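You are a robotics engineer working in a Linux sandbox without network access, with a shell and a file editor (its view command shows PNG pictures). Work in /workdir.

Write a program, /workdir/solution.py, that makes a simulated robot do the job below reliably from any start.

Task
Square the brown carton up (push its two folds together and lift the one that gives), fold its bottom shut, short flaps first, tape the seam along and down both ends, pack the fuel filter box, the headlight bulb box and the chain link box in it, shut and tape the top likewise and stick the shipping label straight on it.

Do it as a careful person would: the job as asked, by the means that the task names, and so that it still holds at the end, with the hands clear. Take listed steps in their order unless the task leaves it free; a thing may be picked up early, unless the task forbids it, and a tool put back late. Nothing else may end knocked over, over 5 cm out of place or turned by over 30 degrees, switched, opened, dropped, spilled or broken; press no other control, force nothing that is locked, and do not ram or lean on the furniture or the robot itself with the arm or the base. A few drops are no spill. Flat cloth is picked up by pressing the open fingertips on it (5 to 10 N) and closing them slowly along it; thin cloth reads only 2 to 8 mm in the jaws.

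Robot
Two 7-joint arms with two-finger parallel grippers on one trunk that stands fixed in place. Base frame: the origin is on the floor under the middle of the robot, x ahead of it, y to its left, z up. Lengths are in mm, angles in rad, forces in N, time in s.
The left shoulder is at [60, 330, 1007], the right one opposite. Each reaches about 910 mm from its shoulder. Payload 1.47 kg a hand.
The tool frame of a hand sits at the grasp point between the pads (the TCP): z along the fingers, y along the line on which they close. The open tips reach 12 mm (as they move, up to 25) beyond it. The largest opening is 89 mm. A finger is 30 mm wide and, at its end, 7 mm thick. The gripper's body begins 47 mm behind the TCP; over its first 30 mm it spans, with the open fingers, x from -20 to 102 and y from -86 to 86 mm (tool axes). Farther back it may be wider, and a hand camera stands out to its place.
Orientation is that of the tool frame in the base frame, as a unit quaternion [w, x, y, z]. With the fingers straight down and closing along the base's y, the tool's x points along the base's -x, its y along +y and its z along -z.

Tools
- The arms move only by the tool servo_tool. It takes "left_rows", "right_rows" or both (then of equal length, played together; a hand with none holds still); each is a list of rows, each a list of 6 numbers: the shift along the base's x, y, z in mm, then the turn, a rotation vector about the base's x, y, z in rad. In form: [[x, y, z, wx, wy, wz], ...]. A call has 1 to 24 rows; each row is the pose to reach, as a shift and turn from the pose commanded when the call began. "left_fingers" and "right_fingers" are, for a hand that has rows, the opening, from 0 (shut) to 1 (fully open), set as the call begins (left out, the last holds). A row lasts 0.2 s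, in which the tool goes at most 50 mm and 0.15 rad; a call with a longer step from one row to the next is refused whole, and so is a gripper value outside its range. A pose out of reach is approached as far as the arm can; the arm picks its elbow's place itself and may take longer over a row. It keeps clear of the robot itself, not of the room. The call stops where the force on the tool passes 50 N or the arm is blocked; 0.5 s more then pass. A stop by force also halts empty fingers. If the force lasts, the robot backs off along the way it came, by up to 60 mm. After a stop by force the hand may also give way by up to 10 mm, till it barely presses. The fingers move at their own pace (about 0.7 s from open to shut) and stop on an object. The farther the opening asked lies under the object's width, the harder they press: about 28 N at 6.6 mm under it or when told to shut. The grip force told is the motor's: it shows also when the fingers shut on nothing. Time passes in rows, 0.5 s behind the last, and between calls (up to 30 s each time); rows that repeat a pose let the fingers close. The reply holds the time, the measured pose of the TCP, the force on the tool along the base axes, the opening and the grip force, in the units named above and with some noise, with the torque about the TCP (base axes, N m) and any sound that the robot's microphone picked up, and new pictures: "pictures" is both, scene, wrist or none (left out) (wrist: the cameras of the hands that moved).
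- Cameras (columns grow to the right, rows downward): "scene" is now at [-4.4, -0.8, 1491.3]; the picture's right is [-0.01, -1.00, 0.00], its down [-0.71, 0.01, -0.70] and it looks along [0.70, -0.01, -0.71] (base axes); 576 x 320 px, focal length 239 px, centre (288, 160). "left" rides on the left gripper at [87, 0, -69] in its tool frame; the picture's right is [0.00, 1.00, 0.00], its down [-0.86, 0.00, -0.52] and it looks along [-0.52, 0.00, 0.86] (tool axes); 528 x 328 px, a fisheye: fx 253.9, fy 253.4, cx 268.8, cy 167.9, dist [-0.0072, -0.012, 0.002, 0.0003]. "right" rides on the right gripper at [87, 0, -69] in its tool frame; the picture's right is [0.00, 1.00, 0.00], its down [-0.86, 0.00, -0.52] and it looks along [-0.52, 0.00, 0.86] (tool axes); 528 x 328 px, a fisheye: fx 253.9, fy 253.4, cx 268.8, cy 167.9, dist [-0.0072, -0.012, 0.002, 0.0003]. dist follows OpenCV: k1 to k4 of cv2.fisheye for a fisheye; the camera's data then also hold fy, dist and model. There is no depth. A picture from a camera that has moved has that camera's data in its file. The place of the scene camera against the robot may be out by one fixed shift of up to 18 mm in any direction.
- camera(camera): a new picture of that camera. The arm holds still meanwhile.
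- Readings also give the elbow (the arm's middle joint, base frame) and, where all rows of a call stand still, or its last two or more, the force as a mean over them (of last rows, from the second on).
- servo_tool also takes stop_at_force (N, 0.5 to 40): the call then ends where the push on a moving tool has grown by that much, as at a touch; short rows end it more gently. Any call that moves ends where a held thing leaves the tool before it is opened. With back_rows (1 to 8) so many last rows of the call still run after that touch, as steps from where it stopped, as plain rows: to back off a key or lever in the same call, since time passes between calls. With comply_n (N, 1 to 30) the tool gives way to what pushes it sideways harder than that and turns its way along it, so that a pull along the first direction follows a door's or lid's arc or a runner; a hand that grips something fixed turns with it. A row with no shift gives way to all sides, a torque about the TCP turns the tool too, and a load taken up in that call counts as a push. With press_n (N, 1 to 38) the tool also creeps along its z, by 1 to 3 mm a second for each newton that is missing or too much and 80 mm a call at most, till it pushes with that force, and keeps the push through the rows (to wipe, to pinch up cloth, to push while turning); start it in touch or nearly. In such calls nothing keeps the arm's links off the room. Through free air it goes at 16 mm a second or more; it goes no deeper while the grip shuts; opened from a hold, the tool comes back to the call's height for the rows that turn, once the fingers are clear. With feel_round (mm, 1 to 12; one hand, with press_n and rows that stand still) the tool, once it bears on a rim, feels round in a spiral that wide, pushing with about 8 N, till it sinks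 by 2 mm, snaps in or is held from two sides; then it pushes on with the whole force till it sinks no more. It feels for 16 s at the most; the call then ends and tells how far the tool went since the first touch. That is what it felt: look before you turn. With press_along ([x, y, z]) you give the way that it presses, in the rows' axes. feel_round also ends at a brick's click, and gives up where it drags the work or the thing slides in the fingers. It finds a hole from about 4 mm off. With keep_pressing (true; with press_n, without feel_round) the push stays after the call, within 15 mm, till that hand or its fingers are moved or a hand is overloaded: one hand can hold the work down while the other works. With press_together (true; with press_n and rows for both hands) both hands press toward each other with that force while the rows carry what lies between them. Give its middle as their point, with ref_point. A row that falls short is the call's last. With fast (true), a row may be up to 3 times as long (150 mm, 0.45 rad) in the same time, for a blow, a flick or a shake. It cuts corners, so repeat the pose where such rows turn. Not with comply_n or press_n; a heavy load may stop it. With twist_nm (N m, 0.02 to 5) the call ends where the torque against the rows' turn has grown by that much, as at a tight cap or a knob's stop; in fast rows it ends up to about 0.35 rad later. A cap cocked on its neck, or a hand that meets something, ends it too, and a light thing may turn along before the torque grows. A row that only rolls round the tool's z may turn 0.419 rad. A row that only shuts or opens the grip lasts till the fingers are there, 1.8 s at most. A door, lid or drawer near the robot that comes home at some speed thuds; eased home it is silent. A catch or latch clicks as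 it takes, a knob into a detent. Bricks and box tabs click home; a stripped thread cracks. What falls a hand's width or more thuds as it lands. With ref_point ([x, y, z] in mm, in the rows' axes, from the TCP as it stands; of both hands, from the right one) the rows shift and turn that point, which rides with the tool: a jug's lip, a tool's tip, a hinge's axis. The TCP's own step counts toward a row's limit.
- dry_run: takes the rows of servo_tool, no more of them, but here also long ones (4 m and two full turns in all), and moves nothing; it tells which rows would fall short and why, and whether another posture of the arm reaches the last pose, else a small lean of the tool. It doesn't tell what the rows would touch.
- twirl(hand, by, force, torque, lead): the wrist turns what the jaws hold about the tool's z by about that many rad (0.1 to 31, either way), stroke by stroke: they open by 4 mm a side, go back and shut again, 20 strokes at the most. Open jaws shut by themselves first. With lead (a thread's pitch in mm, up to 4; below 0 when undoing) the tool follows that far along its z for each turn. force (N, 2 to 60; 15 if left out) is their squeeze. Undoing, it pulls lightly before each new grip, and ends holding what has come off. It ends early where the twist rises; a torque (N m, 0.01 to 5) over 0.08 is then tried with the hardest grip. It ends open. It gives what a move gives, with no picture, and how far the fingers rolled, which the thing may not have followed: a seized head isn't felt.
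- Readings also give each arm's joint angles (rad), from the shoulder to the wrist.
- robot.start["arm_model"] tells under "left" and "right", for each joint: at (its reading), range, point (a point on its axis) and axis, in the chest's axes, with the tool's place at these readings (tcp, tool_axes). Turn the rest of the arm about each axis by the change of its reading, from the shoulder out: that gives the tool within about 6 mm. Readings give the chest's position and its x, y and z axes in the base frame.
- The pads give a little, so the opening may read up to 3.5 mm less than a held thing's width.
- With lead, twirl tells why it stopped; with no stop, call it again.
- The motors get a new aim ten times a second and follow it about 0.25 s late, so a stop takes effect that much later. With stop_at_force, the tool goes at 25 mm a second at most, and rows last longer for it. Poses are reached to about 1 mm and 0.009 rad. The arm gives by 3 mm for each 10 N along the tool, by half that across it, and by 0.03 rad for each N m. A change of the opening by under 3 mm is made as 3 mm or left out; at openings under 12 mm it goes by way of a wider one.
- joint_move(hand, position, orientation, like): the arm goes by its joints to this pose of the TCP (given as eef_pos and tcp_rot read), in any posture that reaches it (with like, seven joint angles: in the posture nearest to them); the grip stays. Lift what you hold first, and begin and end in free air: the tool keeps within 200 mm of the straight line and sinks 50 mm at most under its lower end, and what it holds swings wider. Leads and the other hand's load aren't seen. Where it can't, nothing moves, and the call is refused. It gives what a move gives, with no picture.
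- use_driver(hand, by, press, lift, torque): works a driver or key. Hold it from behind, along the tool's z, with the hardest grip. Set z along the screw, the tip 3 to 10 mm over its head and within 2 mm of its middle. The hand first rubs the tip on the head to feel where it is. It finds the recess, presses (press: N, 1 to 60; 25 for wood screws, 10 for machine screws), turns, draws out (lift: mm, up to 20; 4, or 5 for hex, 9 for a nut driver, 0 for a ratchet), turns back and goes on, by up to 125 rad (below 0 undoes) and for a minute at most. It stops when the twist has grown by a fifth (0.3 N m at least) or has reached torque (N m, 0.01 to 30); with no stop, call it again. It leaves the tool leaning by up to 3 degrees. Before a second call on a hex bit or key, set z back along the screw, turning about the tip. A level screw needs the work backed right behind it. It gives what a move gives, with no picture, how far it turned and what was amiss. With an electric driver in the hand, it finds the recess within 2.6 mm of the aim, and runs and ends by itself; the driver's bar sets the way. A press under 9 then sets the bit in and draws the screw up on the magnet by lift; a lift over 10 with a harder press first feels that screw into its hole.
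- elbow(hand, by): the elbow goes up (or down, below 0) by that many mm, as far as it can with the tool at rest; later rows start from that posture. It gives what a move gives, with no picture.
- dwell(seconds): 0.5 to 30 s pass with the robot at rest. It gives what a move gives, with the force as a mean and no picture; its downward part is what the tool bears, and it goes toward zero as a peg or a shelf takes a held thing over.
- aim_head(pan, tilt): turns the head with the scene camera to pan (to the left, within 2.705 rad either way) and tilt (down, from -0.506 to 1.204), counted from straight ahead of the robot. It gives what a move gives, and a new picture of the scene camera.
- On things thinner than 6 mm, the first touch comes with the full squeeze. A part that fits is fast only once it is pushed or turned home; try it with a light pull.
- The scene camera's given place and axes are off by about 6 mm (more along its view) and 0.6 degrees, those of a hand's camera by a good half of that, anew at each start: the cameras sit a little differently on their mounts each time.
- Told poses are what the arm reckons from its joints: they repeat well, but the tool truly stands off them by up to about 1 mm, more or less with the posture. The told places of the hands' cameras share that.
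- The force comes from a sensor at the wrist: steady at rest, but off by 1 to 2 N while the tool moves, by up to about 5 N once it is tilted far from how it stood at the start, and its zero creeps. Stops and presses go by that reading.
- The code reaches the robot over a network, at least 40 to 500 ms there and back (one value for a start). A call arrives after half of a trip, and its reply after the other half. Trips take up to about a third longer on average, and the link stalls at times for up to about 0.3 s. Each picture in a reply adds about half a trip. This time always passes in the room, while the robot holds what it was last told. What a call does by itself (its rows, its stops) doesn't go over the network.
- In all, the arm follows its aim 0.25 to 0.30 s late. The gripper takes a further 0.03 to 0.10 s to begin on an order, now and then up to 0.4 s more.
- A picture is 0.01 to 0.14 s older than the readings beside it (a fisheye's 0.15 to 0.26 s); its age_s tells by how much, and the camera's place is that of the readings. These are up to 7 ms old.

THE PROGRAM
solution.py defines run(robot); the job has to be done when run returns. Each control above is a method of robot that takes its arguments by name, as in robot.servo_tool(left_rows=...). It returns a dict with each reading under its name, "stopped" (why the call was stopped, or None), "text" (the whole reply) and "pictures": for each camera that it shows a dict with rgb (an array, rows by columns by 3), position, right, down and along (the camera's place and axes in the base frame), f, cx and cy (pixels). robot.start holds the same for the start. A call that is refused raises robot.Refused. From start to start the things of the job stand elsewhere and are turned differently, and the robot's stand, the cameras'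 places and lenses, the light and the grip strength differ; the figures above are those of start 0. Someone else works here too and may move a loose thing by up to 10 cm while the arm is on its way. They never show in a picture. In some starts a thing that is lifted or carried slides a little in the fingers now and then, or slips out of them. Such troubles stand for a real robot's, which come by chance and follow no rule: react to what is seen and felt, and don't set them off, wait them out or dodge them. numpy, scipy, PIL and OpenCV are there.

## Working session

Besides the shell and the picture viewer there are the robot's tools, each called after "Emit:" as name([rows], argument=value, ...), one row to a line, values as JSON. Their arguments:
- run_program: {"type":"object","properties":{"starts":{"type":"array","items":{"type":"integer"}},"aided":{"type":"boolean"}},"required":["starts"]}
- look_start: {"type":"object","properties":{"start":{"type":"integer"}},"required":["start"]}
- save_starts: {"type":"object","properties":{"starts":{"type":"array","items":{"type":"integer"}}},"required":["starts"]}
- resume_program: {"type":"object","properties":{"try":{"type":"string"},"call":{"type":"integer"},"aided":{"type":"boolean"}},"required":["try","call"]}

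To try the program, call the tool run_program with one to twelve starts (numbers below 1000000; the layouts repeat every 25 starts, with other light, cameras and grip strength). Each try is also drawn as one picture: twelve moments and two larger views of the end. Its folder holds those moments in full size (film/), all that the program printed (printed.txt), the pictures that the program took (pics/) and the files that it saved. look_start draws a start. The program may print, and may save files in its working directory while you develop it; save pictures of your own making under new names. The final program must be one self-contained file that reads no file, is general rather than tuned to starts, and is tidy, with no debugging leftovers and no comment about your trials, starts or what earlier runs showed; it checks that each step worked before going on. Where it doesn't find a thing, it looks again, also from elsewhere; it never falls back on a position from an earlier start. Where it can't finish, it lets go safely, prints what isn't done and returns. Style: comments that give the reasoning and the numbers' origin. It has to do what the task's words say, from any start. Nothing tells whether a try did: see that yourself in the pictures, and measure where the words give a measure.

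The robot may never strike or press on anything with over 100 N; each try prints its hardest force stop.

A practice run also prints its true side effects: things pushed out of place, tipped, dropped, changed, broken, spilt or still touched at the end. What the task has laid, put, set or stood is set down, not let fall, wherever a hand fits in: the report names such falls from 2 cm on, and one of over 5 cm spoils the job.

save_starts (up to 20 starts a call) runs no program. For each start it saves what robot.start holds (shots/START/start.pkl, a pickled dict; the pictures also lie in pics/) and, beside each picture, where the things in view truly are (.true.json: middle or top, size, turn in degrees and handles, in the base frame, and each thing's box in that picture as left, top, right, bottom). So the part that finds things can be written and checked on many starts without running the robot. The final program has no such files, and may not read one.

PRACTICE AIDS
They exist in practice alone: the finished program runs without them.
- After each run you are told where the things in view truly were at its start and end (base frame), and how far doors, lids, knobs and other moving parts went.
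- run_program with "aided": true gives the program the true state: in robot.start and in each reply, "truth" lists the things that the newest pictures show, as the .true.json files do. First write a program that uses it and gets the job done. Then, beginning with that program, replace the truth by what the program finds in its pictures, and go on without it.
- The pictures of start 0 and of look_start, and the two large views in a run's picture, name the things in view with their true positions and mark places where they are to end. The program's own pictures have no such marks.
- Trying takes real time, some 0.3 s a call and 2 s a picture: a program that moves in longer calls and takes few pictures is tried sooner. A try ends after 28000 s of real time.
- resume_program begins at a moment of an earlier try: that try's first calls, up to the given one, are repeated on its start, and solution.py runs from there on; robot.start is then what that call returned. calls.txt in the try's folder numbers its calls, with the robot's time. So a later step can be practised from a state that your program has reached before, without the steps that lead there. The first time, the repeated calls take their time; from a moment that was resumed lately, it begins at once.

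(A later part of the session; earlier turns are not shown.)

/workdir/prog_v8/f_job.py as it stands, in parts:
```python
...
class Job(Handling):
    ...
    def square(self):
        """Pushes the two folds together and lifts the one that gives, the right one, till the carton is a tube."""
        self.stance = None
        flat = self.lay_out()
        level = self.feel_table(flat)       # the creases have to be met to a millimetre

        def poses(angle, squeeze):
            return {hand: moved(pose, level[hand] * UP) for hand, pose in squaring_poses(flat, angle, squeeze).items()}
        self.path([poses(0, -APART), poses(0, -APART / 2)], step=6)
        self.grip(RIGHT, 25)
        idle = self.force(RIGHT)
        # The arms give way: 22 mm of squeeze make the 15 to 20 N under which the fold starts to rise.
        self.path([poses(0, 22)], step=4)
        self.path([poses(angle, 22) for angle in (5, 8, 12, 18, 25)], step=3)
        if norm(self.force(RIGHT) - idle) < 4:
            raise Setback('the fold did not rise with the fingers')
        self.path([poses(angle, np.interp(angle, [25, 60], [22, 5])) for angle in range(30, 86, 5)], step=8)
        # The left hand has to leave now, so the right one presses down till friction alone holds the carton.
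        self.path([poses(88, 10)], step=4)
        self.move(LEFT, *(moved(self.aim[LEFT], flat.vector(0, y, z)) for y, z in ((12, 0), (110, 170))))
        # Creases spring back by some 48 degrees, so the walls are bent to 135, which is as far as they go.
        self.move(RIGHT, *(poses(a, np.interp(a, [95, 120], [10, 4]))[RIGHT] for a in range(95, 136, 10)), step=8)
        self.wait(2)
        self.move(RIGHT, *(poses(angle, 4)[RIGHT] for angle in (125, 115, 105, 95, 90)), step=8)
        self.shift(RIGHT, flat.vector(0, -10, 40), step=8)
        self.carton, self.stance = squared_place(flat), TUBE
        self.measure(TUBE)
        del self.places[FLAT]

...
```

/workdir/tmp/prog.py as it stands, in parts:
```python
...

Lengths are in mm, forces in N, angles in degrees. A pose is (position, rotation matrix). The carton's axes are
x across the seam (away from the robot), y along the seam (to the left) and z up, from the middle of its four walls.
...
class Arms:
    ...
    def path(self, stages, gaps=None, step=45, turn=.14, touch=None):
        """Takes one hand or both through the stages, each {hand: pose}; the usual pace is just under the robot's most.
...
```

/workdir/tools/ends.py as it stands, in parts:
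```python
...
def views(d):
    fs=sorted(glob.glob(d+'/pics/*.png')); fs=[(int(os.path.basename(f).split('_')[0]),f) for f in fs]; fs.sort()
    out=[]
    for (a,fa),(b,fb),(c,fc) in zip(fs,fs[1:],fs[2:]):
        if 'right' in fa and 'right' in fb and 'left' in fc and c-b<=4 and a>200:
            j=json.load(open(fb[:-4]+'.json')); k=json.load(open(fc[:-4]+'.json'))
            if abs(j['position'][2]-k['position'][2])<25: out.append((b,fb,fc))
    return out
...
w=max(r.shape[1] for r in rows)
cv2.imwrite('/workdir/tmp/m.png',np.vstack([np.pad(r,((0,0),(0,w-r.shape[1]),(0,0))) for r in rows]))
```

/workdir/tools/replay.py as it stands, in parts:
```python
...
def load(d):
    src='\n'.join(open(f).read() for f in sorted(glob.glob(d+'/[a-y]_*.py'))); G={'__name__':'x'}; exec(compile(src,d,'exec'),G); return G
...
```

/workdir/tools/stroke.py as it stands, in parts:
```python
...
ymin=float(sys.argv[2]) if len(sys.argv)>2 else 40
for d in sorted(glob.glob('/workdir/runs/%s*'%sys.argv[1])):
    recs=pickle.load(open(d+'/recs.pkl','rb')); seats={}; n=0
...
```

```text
truly, parts that move: brown carton back bottom flap turns from 90 (shut) to 0 (open) degrees: 0 at the start, 0 to 90.3 on the way, 90 at the end; brown carton front bottom flap turns from 90 (shut) to 0 (open) degrees: -0 at the start, -0 to 90.3 on the way, 90 at the end; brown carton left bottom flap turns from 90 (shut) to 0 (open) degrees: 0 at the start, 0 to 90 on the way, 89.7 at the end; brown carton back wall turns from 90 (shut) to 0 (open) degrees: 178 at the start, 45 to 178 on the way, 92.6 at the end; brown carton left wall turns from 90 (shut) to 0 (open) degrees: 2 at the start, 2 to 135 on the way, 87.4 at the end; brown carton back top flap turns from 90 (shut) to 0 (open) degrees: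 0 at the start, -1.5 to 90.3 on the way, 89.9 at the end; brown carton left top flap turns from 90 (shut) to 0 (open) degrees: 0 at the start, 0 to 90 on the way, 89.7 at the end; brown carton front top flap turns from 90 (shut) to 0 (open) degrees: -0 at the start, -1.5 to 90.3 on the way, 90 at the end
The carton is packed, taped and labelled.

start 169: the program ran to its end; ended at 1041 s after 600 calls; force stops 0; side effects: none; picture: runs/072_start169/film.png
truly, at the start (base frame, mm): fuel filter box middle [417.0, 31.0, 822.0], turned 71.0 degrees; brown carton inside top [573.0, -183.0, 879.0], turned 178.0 degrees; headlight bulb box middle [509.0, 210.0, 820.0], turned -88.0 degrees; chain link box middle [528.0, 103.0, 814.0], turned 6.0 degrees; shipping label middle [536.0, -18.0, 875.0], turned -96.0 degrees; brown carton back wall middle [422.0, -220.0, 811.0], turned to 178.0 degrees (shut 90.0, open 0.0); brown carton back top flap middle [419.0, -307.0, 811.0], turned to 0.0 degrees (shut 90.0, open 0.0); brown carton back bottom flap middle [424.0, -134.0, 811.0], turned to 0.0 degrees (shut 90.0, open 0.0); brown carton front top flap middle [569.0, -311.0, 802.0], turned to -0.0 degrees (shut 90.0, open 0.0); brown carton left wall middle [601.0, -226.0, 808.0], turned to 2.0 degrees (shut 90.0, open 0.0); brown carton left top flap middle [599.0, -308.0, 808.0], turned to 0.0 degrees (shut 90.0, open 0.0); brown carton front bottom flap middle [574.0, -139.0, 802.0], turned to -0.0 degrees (shut 90.0, open 0.0); brown carton left bottom flap middle [604.0, -143.0, 808.0], turned to 0.0 degrees (shut 90.0, open 0.0); label stand middle [553.0, -20.0, 837.0], turned -96.0 degrees
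truly, at the end (base frame, mm): brown carton middle [524.0, -232.0, 850.0], turned -91.0 degrees; shipping label middle [478.0, -230.0, 900.0], turned -180.0 degrees; label stand middle [553.0, -20.0, 837.0], turned -96.0 degrees; red tape gun middle [570.0, -655.0, 829.0], turned 5.0 degrees; brown carton left wall middle [448.0, -124.0, 850.0], turned to 89.9 degrees (shut 90.0, open 0.0); brown carton left top flap middle [448.0, -163.0, 894.0], turned to 89.7 degrees (shut 90.0, open 0.0); brown carton front top flap middle [485.0, -232.0, 898.0], turned to 90.0 degrees (shut 90.0, open 0.0); brown carton right wall middle [445.0, -338.0, 850.0], turned to 89.9 degrees (shut 90.0, open 0.0); brown carton back top flap middle [408.0, -231.0, 898.0], turned to 89.9 degrees (shut 90.0, open 0.0); brown carton right top flap middle [446.0, -300.0, 894.0], turned to 89.7 degrees (shut 90.0, open 0.0); brown carton back wall middle [370.0, -230.0, 850.0], turned to 90.1 degrees (shut 90.0, open 0.0)
truly, parts that move: brown carton back wall turns from 90 (shut) to 0 (open) degrees: 178 at the start, 45 to 178 on the way, 90.1 at the end; brown carton back top flap turns from 90 (shut) to 0 (open) degrees: 0 at the start, -1.1 to 90.3 on the way, 89.9 at the end; brown carton back bottom flap turns from 90 (shut) to 0 (open) degrees: 0 at the start, 0 to 90.3 on the way, 90 at the end; brown carton front top flap turns from 90 (shut) to 0 (open) degrees: -0 at the start, -1.1 to 90.3 on the way, 90 at the end; brown carton left wall turns from 90 (shut) to 0 (open) degrees: 2 at the start, 2 to 135 on the way, 89.9 at the end; brown carton left top flap turns from 90 (shut) to 0 (open) degrees: 0 at the start, 0 to 90 on the way, 89.7 at the end; brown carton front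 bottom flap turns from 90 (shut) to 0 (open) degrees: -0 at the start, -0 to 90.3 on the way, 90 at the end; brown carton left bottom flap turns from 90 (shut) to 0 (open) degrees: 0 at the start, 0 to 90 on the way, 89.7 at the end
The carton is packed, taped and labelled.

start 170: the program ran to its end; ended at 1036 s after 582 calls; force stops 0; side effects: none; picture: runs/072_start170/film.png
truly, at the start (base frame, mm): brown carton middle [600.0, -185.0, 802.0], turned -90.0 degrees; fuel filter box middle [462.0, 147.0, 822.0], turned 1.0 degrees; brown carton inside top [558.0, -185.0, 878.0], turned -90.0 degrees; headlight bulb box middle [614.0, 167.0, 820.0], turned 155.0 degrees; chain link box middle [534.0, 248.0, 814.0], turned -177.0 degrees; shipping label middle [672.0, 40.0, 875.0], turned -90.0 degrees; brown carton left bottom flap middle [518.0, -155.0, 808.0], turned to 0.0 degrees (shut 90.0, open 0.0); brown carton front bottom flap middle [514.0, -185.0, 802.0], turned to 0.0 degrees (shut 90.0, open 0.0); brown carton back bottom flap middle [514.0, -335.0, 811.0], turned to 0.0 degrees (shut 90.0, open 0.0); brown carton left wall middle [600.0, -155.0, 808.0], turned to 2.0 degrees (shut 90.0, open 0.0); brown carton back wall middle [600.0, -335.0, 811.0], turned to 178.0 degrees (shut 90.0, open 0.0); brown carton left top flap middle [682.0, -155.0, 808.0], turned to 0.0 degrees (shut 90.0, open 0.0)
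truly, at the end (base frame, mm): brown carton middle [586.0, -180.0, 850.0], turned -91.0 degrees; shipping label middle [544.0, -181.0, 900.0], turned -180.0 degrees; brown carton left top flap middle [511.0, -111.0, 894.0], turned to 89.7 degrees (shut 90.0, open 0.0); brown carton left wall middle [510.0, -73.0, 850.0], turned to 88.9 degrees (shut 90.0, open 0.0); label stand middle [690.0, 40.0, 837.0], turned -90.0 degrees; red tape gun middle [605.0, -579.0, 829.0], turned 9.0 degrees; brown carton front top flap middle [548.0, -179.0, 898.0], turned to 90.0 degrees (shut 90.0, open 0.0); brown carton back top flap middle [471.0, -181.0, 898.0], turned to 89.9 degrees (shut 90.0, open 0.0); brown carton back wall middle [432.0, -180.0, 850.0], turned to 91.1 degrees (shut 90.0, open 0.0); brown carton right wall middle [508.0, -287.0, 850.0], turned to 88.9 degrees (shut 90.0, open 0.0); brown carton right top flap middle [508.0, -249.0, 894.0], turned to 89.7 degrees (shut 90.0, open 0.0)
truly, parts that move: brown carton left bottom flap turns from 90 (shut) to 0 (open) degrees: 0 at the start, 0 to 90 on the way, 89.7 at the end; brown carton front bottom flap turns from 90 (shut) to 0 (open) degrees: 0 at the start, 0 to 90.3 on the way, 90 at the end; brown carton back bottom flap turns from 90 (shut) to 0 (open) degrees: 0 at the start, 0 to 90.3 on the way, 90 at the end; brown carton left wall turns from 90 (shut) to 0 (open) degrees: 2 at the start, 2 to 135 on the way, 88.9 at the end; brown carton back wall turns from 90 (shut) to 0 (open) degrees: 178 at the start, 45 to 178 on the way, 91.1 at the end; brown carton left top flap turns from 90 (shut) to 0 (open) degrees: 0 at the start, 0 to 90 on the way, 89.7 at the end; brown carton back top flap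 turns from 90 (shut) to 0 (open) degrees: 0 at the start, -1.3 to 90.3 on the way, 89.9 at the end; brown carton front top flap turns from 90 (shut) to 0 (open) degrees: 0 at the start, -1.4 to 90.3 on the way, 90 at the end
The carton is packed, taped and labelled.

start 171: the program ran to its end; ended at 1211 s after 598 calls; force stops 0; side effects: none; picture: runs/072_start171/film.png
truly, at the start (base frame, mm): brown carton middle [461.0, -138.0, 802.0], turned -84.0 degrees; fuel filter box middle [438.0, 27.0, 822.0], turned 20.0 degrees; brown carton inside top [419.0, -142.0, 879.0], turned -84.0 degrees; headlight bulb box middle [419.0, 112.0, 820.0], turned -9.0 degrees; chain link box middle [503.0, 295.0, 814.0], turned 114.0 degrees; shipping label middle [571.0, 60.0, 875.0], turned -55.0 degrees; brown carton back wall middle [476.0, -287.0, 811.0], turned to 178.0 degrees (shut 90.0, open 0.0); label stand middle [586.0, 71.0, 837.0], turned -55.0 degrees; brown carton back bottom flap middle [391.0, -296.0, 811.0], turned to 0.0 degrees (shut 90.0, open 0.0); brown carton back top flap middle [562.0, -278.0, 811.0], turned to 0.0 degrees (shut 90.0, open 0.0); brown carton front bottom flap middle [375.0, -147.0, 802.0], turned to -0.0 degrees (shut 90.0, open 0.0); brown carton left wall middle [458.0, -108.0, 808.0], turned to 2.0 degrees (shut 90.0, open 0.0); brown carton left bottom flap middle [376.0, -116.0, 808.0], turned to 0.0 degrees (shut 90.0, open 0.0); brown carton front top flap middle [547.0, -129.0, 802.0], turned to -0.0 degrees (shut 90.0, open 0.0); brown carton left top flap middle [540.0, -100.0, 808.0], turned to 0.0 degrees (shut 90.0, open 0.0); red tape gun middle [551.0, -481.0, 829.0], turned 27.0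 degrees
truly, at the end (base frame, mm): brown carton middle [579.0, -221.0, 850.0], turned -91.0 degrees; shipping label middle [537.0, -219.0, 900.0], turned 178.0 degrees; label stand middle [586.0, 71.0, 837.0], turned -55.0 degrees; red tape gun middle [550.0, -483.0, 829.0], turned 26.0 degrees; brown carton right top flap middle [500.0, -289.0, 894.0], turned to 89.7 degrees (shut 90.0, open 0.0); brown carton right wall middle [499.0, -327.0, 850.0], turned to 89.2 degrees (shut 90.0, open 0.0); brown carton left wall middle [505.0, -113.0, 850.0], turned to 89.2 degrees (shut 90.0, open 0.0); brown carton left top flap middle [504.0, -151.0, 894.0], turned to 89.7 degrees (shut 90.0, open 0.0); brown carton back top flap middle [463.0, -220.0, 898.0], turned to 89.9 degrees (shut 90.0, open 0.0); brown carton front top flap middle [541.0, -220.0, 898.0], turned to 90.0 degrees (shut 90.0, open 0.0); brown carton back wall middle [425.0, -219.0, 850.0], turned to 90.8 degrees (shut 90.0, open 0.0)
truly, parts that move: brown carton back wall turns from 90 (shut) to 0 (open) degrees: 178 at the start, 45 to 178 on the way, 90.8 at the end; brown carton back bottom flap turns from 90 (shut) to 0 (open) degrees: 0 at the start, 0 to 90.3 on the way, 90 at the end; brown carton back top flap turns from 90 (shut) to 0 (open) degrees: 0 at the start, -1.3 to 90.3 on the way, 89.9 at the end; brown carton front bottom flap turns from 90 (shut) to 0 (open) degrees: -0 at the start, -0 to 90.3 on the way, 90 at the end; brown carton left wall turns from 90 (shut) to 0 (open) degrees: 2 at the start, 2 to 135 on the way, 89.2 at the end; brown carton left bottom flap turns from 90 (shut) to 0 (open) degrees: 0 at the start, 0 to 90 on the way, 89.7 at the end; brown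 carton front top flap turns from 90 (shut) to 0 (open) degrees: -0 at the start, -1.4 to 90.3 on the way, 90 at the end; brown carton left top flap turns from 90 (shut) to 0 (open) degrees: 0 at the start, 0 to 90 on the way, 89.7 at the end
The carton is packed, taped and labelled.

start 172: the program ran to its end; ended at 1113 s after 614 calls; force stops 0; side effects: none; picture: runs/072_start172/film.png
truly, at the start (base frame, mm): brown carton middle [486.0, -242.0, 802.0], turned -94.0 degrees; fuel filter box middle [423.0, 0.0, 822.0], turned -162.0 degrees; brown carton inside top [444.0, -239.0, 878.0], turned -94.0 degrees; headlight bulb box middle [409.0, 115.0, 820.0], turned 146.0 degrees; chain link box middle [581.0, 135.0, 814.0], turned 180.0 degrees; shipping label middle [556.0, -19.0, 875.0], turned -98.0 degrees; label stand middle [574.0, -21.0, 837.0], turned -98.0 degrees; brown carton left bottom flap middle [406.0, -206.0, 808.0], turned to 0.0 degrees (shut 90.0, open 0.0); brown carton front bottom flap middle [400.0, -236.0, 802.0], turned to 0.0 degrees (shut 90.0, open 0.0); brown carton back bottom flap middle [390.0, -385.0, 811.0], turned to 0.0 degrees (shut 90.0, open 0.0); brown carton left wall middle [489.0, -212.0, 808.0], turned to 2.0 degrees (shut 90.0, open 0.0); brown carton back wall middle [476.0, -391.0, 811.0], turned to 178.0 degrees (shut 90.0, open 0.0); brown carton left top flap middle [571.0, -218.0, 808.0], turned to 0.0 degrees (shut 90.0, open 0.0); brown carton front top flap middle [573.0, -248.0, 802.0], turned to 0.0 degrees (shut 90.0, open 0.0); brown carton back top flap middle [562.0, -398.0, 811.0], turned to 0.0 degrees (shut 90.0, open 0.0)
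truly, at the end (base frame, mm): brown carton middle [547.0, -230.0, 850.0], turned -91.0 degrees; shipping label middle [504.0, -228.0, 900.0], turned 180.0 degrees; label stand middle [574.0, -21.0, 837.0], turned -98.0 degrees; red tape gun middle [534.0, -631.0, 829.0], turned 5.0 degrees; brown carton left wall middle [472.0, -123.0, 850.0], turned to 89.2 degrees (shut 90.0, open 0.0); brown carton left top flap middle [472.0, -161.0, 894.0], turned to 89.7 degrees (shut 90.0, open 0.0); brown carton left bottom flap middle [472.0, -161.0, 805.0], turned to 89.7 degrees (shut 90.0, open 0.0); brown carton front top flap middle [509.0, -230.0, 898.0], turned to 90.0 degrees (shut 90.0, open 0.0); brown carton right wall middle [468.0, -337.0, 850.0], turned to 89.2 degrees (shut 90.0, open 0.0); brown carton back top flap middle [432.0, -230.0, 898.0], turned to 90.0 degrees (shut 90.0, open 0.0); brown carton right top flap middle [469.0, -298.0, 894.0], turned to 89.7 degrees (shut 90.0, open 0.0); brown carton back wall middle [393.0, -229.0, 850.0], turned to 90.8 degrees (shut 90.0, open 0.0)
truly, parts that move: brown carton left bottom flap turns from 90 (shut) to 0 (open) degrees: 0 at the start, 0 to 90.4 on the way, 89.7 at the end; brown carton front bottom flap turns from 90 (shut) to 0 (open) degrees: 0 at the start, 0 to 90.3 on the way, 90 at the end; brown carton back bottom flap turns from 90 (shut) to 0 (open) degrees: 0 at the start, 0 to 90.3 on the way, 90 at the end; brown carton left wall turns from 90 (shut) to 0 (open) degrees: 2 at the start, 2 to 135 on the way, 89.2 at the end; brown carton back wall turns from 90 (shut) to 0 (open) degrees: 178 at the start, 45 to 178 on the way, 90.8 at the end; brown carton left top flap turns from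 90 (shut) to 0 (open) degrees: 0 at the start, 0 to 90 on the way, 89.7 at the end; brown carton front top flap turns from 90 (shut) to 0 (open) degrees: 0 at the start, -1.3 to 90.3 on the way, 90 at the end; brown carton back top flap turns from 90 (shut) to 0 (open) degrees: 0 at the start, -1.2 to 90.3 on the way, 90 at the end
Could not pack the fuel filter box: the left hand has lost its load
The carton is packed, taped and labelled.

start 174: the program ran to its end; ended at 1041 s after 594 calls; force stops 0; side effects: none; picture: runs/072_start174/film.png
truly, at the start (base frame, mm): brown carton middle [496.0, -234.0, 802.0], turned -85.0 degrees; fuel filter box middle [739.0, -45.0, 822.0], turned 151.0 degrees; brown carton inside top [454.0, -238.0, 879.0], turned -85.0 degrees; headlight bulb box middle [541.0, 228.0, 820.0], turned 42.0 degrees; chain link box middle [418.0, 6.0, 814.0], turned -129.0 degrees; shipping label middle [558.0, -2.0, 875.0], turned -87.0 degrees; brown carton left bottom flap middle [411.0, -212.0, 808.0], turned to 0.0 degrees (shut 90.0, open 0.0); brown carton front bottom flap middle [410.0, -242.0, 802.0], turned to -0.0 degrees (shut 90.0, open 0.0); brown carton left wall middle [493.0, -204.0, 808.0], turned to 2.0 degrees (shut 90.0, open 0.0); brown carton back bottom flap middle [423.0, -391.0, 811.0], turned to 0.0 degrees (shut 90.0, open 0.0); brown carton back wall middle [509.0, -384.0, 811.0], turned to 178.0 degrees (shut 90.0, open 0.0); brown carton left top flap middle [575.0, -197.0, 808.0], turned to 0.0 degrees (shut 90.0, open 0.0); brown carton front top flap middle [582.0, -227.0, 802.0], turned to -0.0 degrees (shut 90.0, open 0.0); label stand middle [575.0, -1.0, 837.0],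 turned -87.0 degrees; brown carton back top flap middle [595.0, -376.0, 811.0], turned to 0.0 degrees (shut 90.0, open 0.0); red tape gun middle [565.0, -555.0, 829.0], turned 2.0 degrees
truly, at the end (base frame, mm): brown carton middle [533.0, -211.0, 850.0], turned -90.0 degrees; shipping label middle [486.0, -209.0, 900.0], turned -180.0 degrees; label stand middle [576.0, -1.0, 837.0], turned -87.0 degrees; red tape gun middle [564.0, -554.0, 829.0], turned 3.0 degrees; brown carton left wall middle [457.0, -103.0, 850.0], turned to 90.2 degrees (shut 90.0, open 0.0); brown carton left top flap middle [456.0, -142.0, 894.0], turned to 89.7 degrees (shut 90.0, open 0.0); brown carton right wall middle [456.0, -317.0, 850.0], turned to 90.2 degrees (shut 90.0, open 0.0); brown carton right top flap middle [456.0, -279.0, 894.0], turned to 89.7 degrees (shut 90.0, open 0.0); brown carton front top flap middle [495.0, -211.0, 898.0], turned to 90.0 degrees (shut 90.0, open 0.0); brown carton back top flap middle [418.0, -210.0, 898.0], turned to 89.9 degrees (shut 90.0, open 0.0); brown carton back wall middle [380.0, -210.0, 850.0], turned to 89.8 degrees (shut 90.0, open 0.0)
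truly, parts that move: brown carton left bottom flap turns from 90 (shut) to 0 (open) degrees: 0 at the start, 0 to 90.3 on the way, 89.7 at the end; brown carton front bottom flap turns from 90 (shut) to 0 (open) degrees: -0 at the start, -0 to 90.3 on the way, 90 at the end; brown carton left wall turns from 90 (shut) to 0 (open) degrees: 2 at the start, 2 to 135 on the way, 90.2 at the end; brown carton back bottom flap turns from 90 (shut) to 0 (open) degrees: 0 at the start, 0 to 90.3 on the way, 90 at the end; brown carton back wall turns from 90 (shut) to 0 (open) degrees: 178 at the start, 45 to 178 on the way, 89.8 at the end; brown carton left top flap turns from 90 (shut) to 0 (open) degrees: 0 at the start, 0 to 90 on the way, 89.7 at the end; brown carton front top flap turns from 90 (shut) to 0 (open) degrees: -0 at the start, -1.3 to 90.3 on the way, 90 at the end; brown carton back top flap turns from 90 (shut) to 0 (open) degrees: 0 at the start, -1.5 to 90.3 on the way, 89.9 at the end
The carton is packed, taped and labelled.
```

```bash
cd /workdir
cat > tools/verify.py <<'EOF'
"""verify.py RUN: per start: bottom L,R | contents | top L,R | label"""
import sys,glob,os,cv2,numpy as np,json
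rows=[]
for d in sorted(glob.glob('/workdir/runs/%s*'%sys.argv[1])):
    fs=sorted((int(os.path.basename(f).split('_')[0]),f) for f in glob.glob(d+'/pics/*.png'))
    J=lambda f: json.load(open(f[:-4]+'.json'))
    ends=[(i+1,fb,fc) for i,((a,fa),(b,fb),(c,fc)) in enumerate(zip(fs,fs[1:],fs[2:])) if 'right' in fa and 'right' in fb and 'left' in fc and c-b<=4 and a>200 and abs(J(fb)['position'][2]-J(fc)['position'][2])<25]
    (i0,br,bl),(i1,tr,tl)=ends[0],ends[-1]
    lastleft=max(i for i in range(i0+2,i1) if 'left' in fs[i][1])
    c=lambda f,x0,x1,y0,y1,w: cv2.resize(cv2.imread(f)[y0:y1,x0:x1],(w,180))
    ims=[c(bl,348,528,0,180,180),c(br,0,190,30,220,180),c(fs[lastleft+1][1],100,440,0,240,255),c(tl,348,528,0,180,180),c(tr,0,190,30,220,180),c(fs[-3][1],60,460,0,280,257)]
    row=np.hstack(ims); cv2.putText(row,'%s (%d)'%(d[-3:],len(ends)),(2,170),0,.6,(255,255,255),2); rows.append(row)
cv2.imwrite('/workdir/tmp/m.png',np.vstack(rows[:6])); cv2.imwrite('/workdir/tmp/m2.png',np.vstack(rows[6:]))
EOF
python3 tools/verify.py 072
```

```text
(no output)
```

View /workdir/tmp/m.png

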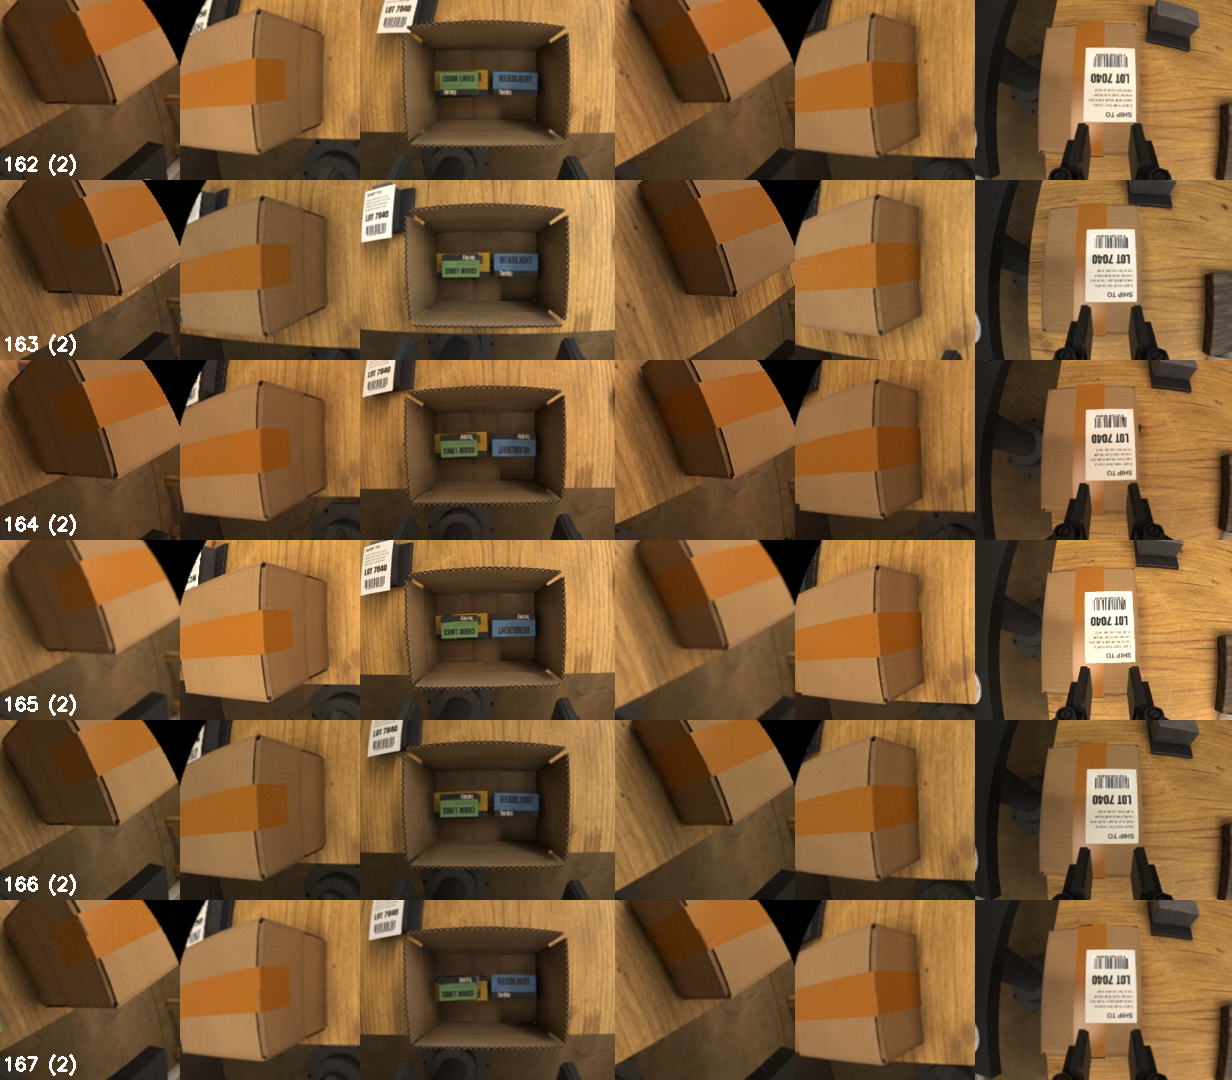

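View /workdir/tmp/m2.png

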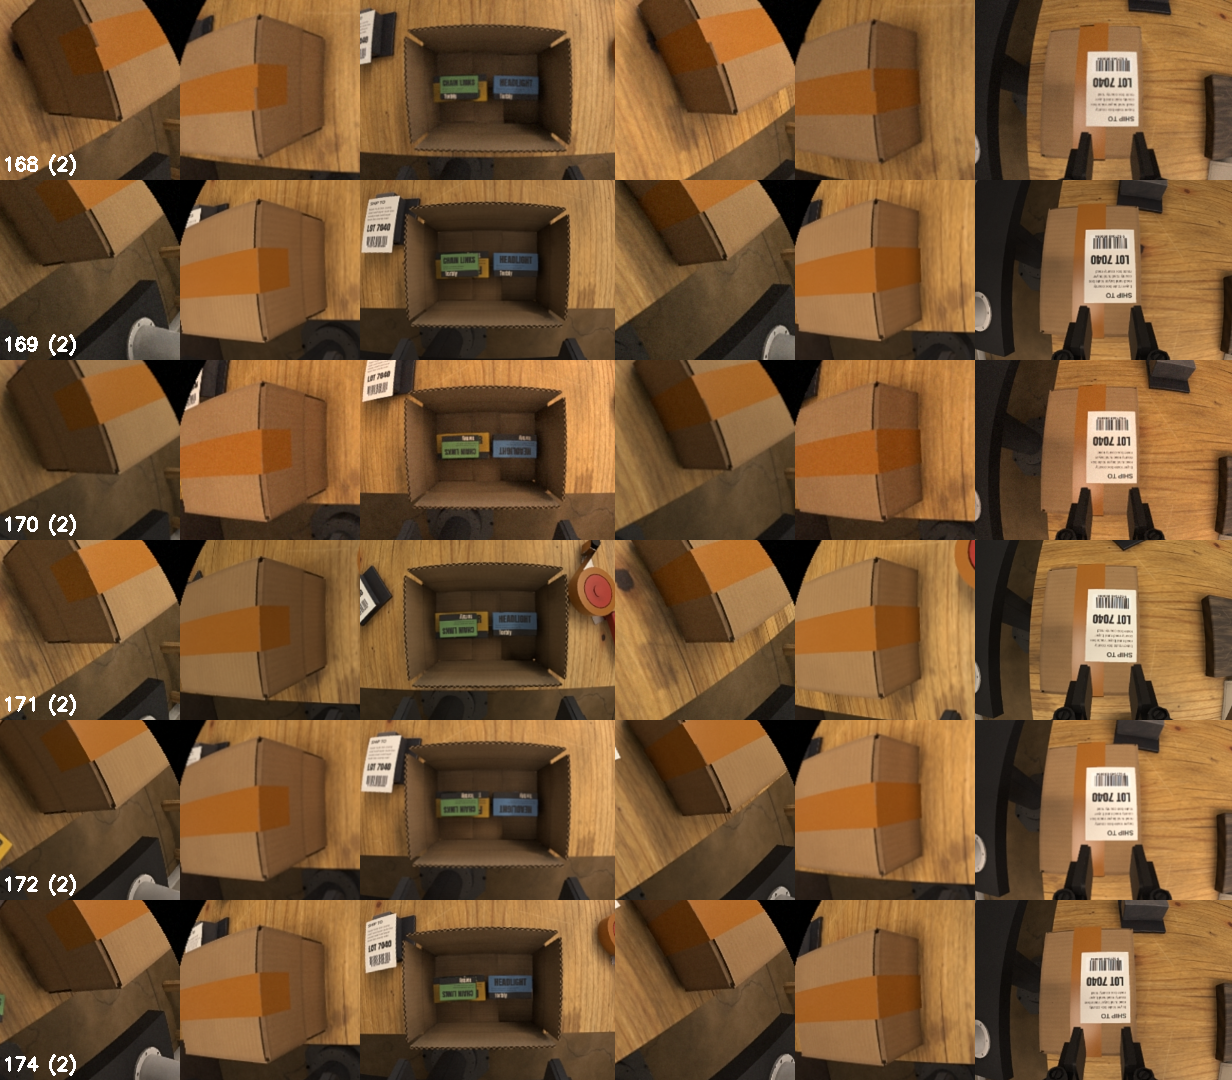

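```bash
cd /workdir; cat > tools/skew.py <<'EOF'
import sys,glob,pickle
for d in sorted(sum([glob.glob('/workdir/runs/%s*'%a) for a in sys.argv[1:]],[])):
    out=[];last=None
    for n,c,r,T in pickle.load(open(d+'/recs.pkl','rb')):
        w=T.get('left wall') or T.get('right wall')
        names=[x.split(':')[0] for x in c]
        st=next((x for x in names if x in('square','quarter_turn','fold_short_flaps','fold_far_flap','fold_near_flap','hold_aside','roll_tape','check_tape','pack','stick_label')),None)
        if w and st and 'now' in w:
            if st==last: out[-1]='%s %.1f'%(st.replace('fold_','')[:4],w['now'])
            else: out.append('%s %.1f'%(st.replace('fold_','')[:4],w['now']))
            last=st
    print(d[-3:],' '.join(out[:9]),'..',out[-1])
EOF
python3 tools/skew.py 064 059_start117 059_start10; diff runs/072_start172/solution.py solution.py && echo same
```

```text
100 squa 86.4 quar 89.2 shor 89.4 far_ 88.6 near 88.6 roll 88.6 hold 88.6 roll 88.6 chec 88.5 .. stic 88.4
101 squa 87.9 quar 88.7 shor 89.4 far_ 88.6 near 88.6 roll 88.5 hold 88.5 roll 88.5 chec 88.5 .. stic 88.3
102 squa 88.9 quar 91.6 shor 91.0 far_ 90.6 near 90.7 roll 90.6 hold 90.6 roll 90.6 chec 90.5 .. stic 90.4
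103 squa 86.0 quar 89.9 shor 88.9 far_ 88.5 near 88.6 roll 88.4 hold 88.4 roll 88.4 chec 88.4 .. stic 88.2
105 squa 86.2 quar 90.9 shor 89.9 far_ 89.5 near 89.6 roll 89.6 hold 89.6 roll 89.6 chec 89.5 .. stic 89.4
108 squa 88.0 quar 90.9 shor 89.9 far_ 89.7 near 89.7 roll 89.6 .. roll 89.6
109 squa 86.4 quar 90.6 shor 89.8 far_ 89.4 near 89.4 roll 89.3 hold 89.3 roll 89.3 chec 89.2 .. stic 89.1
117 squa 87.4 quar 89.1 shor 88.9 far_ 88.4 near 88.4 roll 88.3 hold 88.3 roll 88.3 chec 88.2 .. stic 88.1
113 squa 86.8 quar 90.4 shor 90.4 far_ 89.9 near 89.9 roll 89.8 hold 89.8 roll 89.8 chec 89.8 .. stic 89.6
119 squa 85.9 quar 90.1 shor 89.6 far_ 89.3 near 89.2 roll 89.2 hold 89.2 roll 89.2 chec 89.1 .. stic 89.0
121 squa 87.1 quar 89.5 shor 89.3 far_ 88.9 near 89.0 roll 89.0 hold 89.0 roll 89.0 chec 88.9 .. stic 88.8
129 squa 88.2 quar 89.3 shor 89.2 far_ 88.8 near 88.8 roll 88.7 hold 88.7 roll 88.7 chec 88.7 .. stic 88.6
135 squa 86.9 quar 90.3 shor 89.8 far_ 89.5 near 89.5 roll 89.4 hold 89.4 roll 89.4 chec 89.4 .. stic 89.3
136 squa 86.7 quar 90.7 shor 90.3 far_ 89.9 near 89.9 roll 89.8 hold 89.8 roll 89.8 chec 89.8 .. stic 89.6
137 squa 86.6 quar 91.2 shor 90.5 far_ 89.9 near 90.0 roll 89.9 hold 89.9 roll 89.9 chec 89.9 .. stic 89.7
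140 squa 85.8 quar 89.7 shor 89.4 far_ 88.9 near 89.0 roll 88.8 hold 88.8 roll 88.8 chec 88.8 .. stic 88.7
141 squa 85.8 quar 90.4 shor 89.6 far_ 89.5 near 89.6 roll 89.6 hold 89.6 roll 89.6 chec 89.6 .. stic 89.4
143 squa 86.0 quar 88.8 shor 89.3 far_ 88.7 near 88.7 roll 88.6 hold 88.6 roll 88.6 chec 88.6 .. stic 88.4
147 squa 85.3 quar 92.7 shor 90.3 far_ 89.8 near 90.3 roll 90.2 hold 90.2 roll 90.2 chec 90.2 .. stic 90.0
148 squa 86.3 quar 90.7 shor 90.2 far_ 89.8 near 90.2 roll 90.1 hold 90.1 roll 90.1 chec 90.1 .. stic 90.0
same
```

```bash
cd /workdir; python3 - <<'EOF'
import glob,os,cv2,numpy as np
d='runs/072_start172'
fs=sorted((int(os.path.basename(f).split('_')[0]),f) for f in glob.glob(d+'/pics/*.png'))
L=[(n,f) for n,f in fs if 'left' in f and n>300]
print([n for n,f in L])
ims=[]
for n,f in L[1:7]:
    im=cv2.resize(cv2.imread(f),(396,246)); cv2.putText(im,str(n),(2,14),0,.5,(255,255,255)); ims.append(im)
cv2.imwrite('tmp/m.png',np.vstack([np.hstack(ims[:3]),np.hstack(ims[3:6])]))
EOF
```

```text
[377, 394, 400, 424, 431, 455, 461, 621, 633, 640, 649]
```

View /workdir/tmp/m.png

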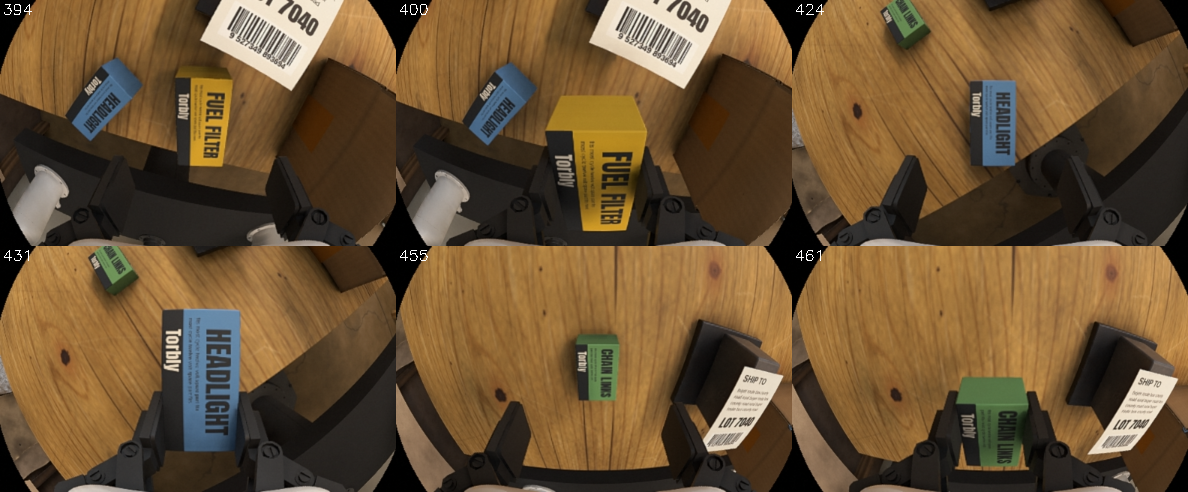

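```bash
cd /workdir; cp solution.py final_v8.py; grep -n "self.wait(2)" prog/*.py; sed -i 's/        self.wait(2)$/        self.wait(5)/' prog/f_job.py; python3 tools/build.py 0 3 tries=1
```

```text
prog/f_job.py:124:        self.wait(2)
```

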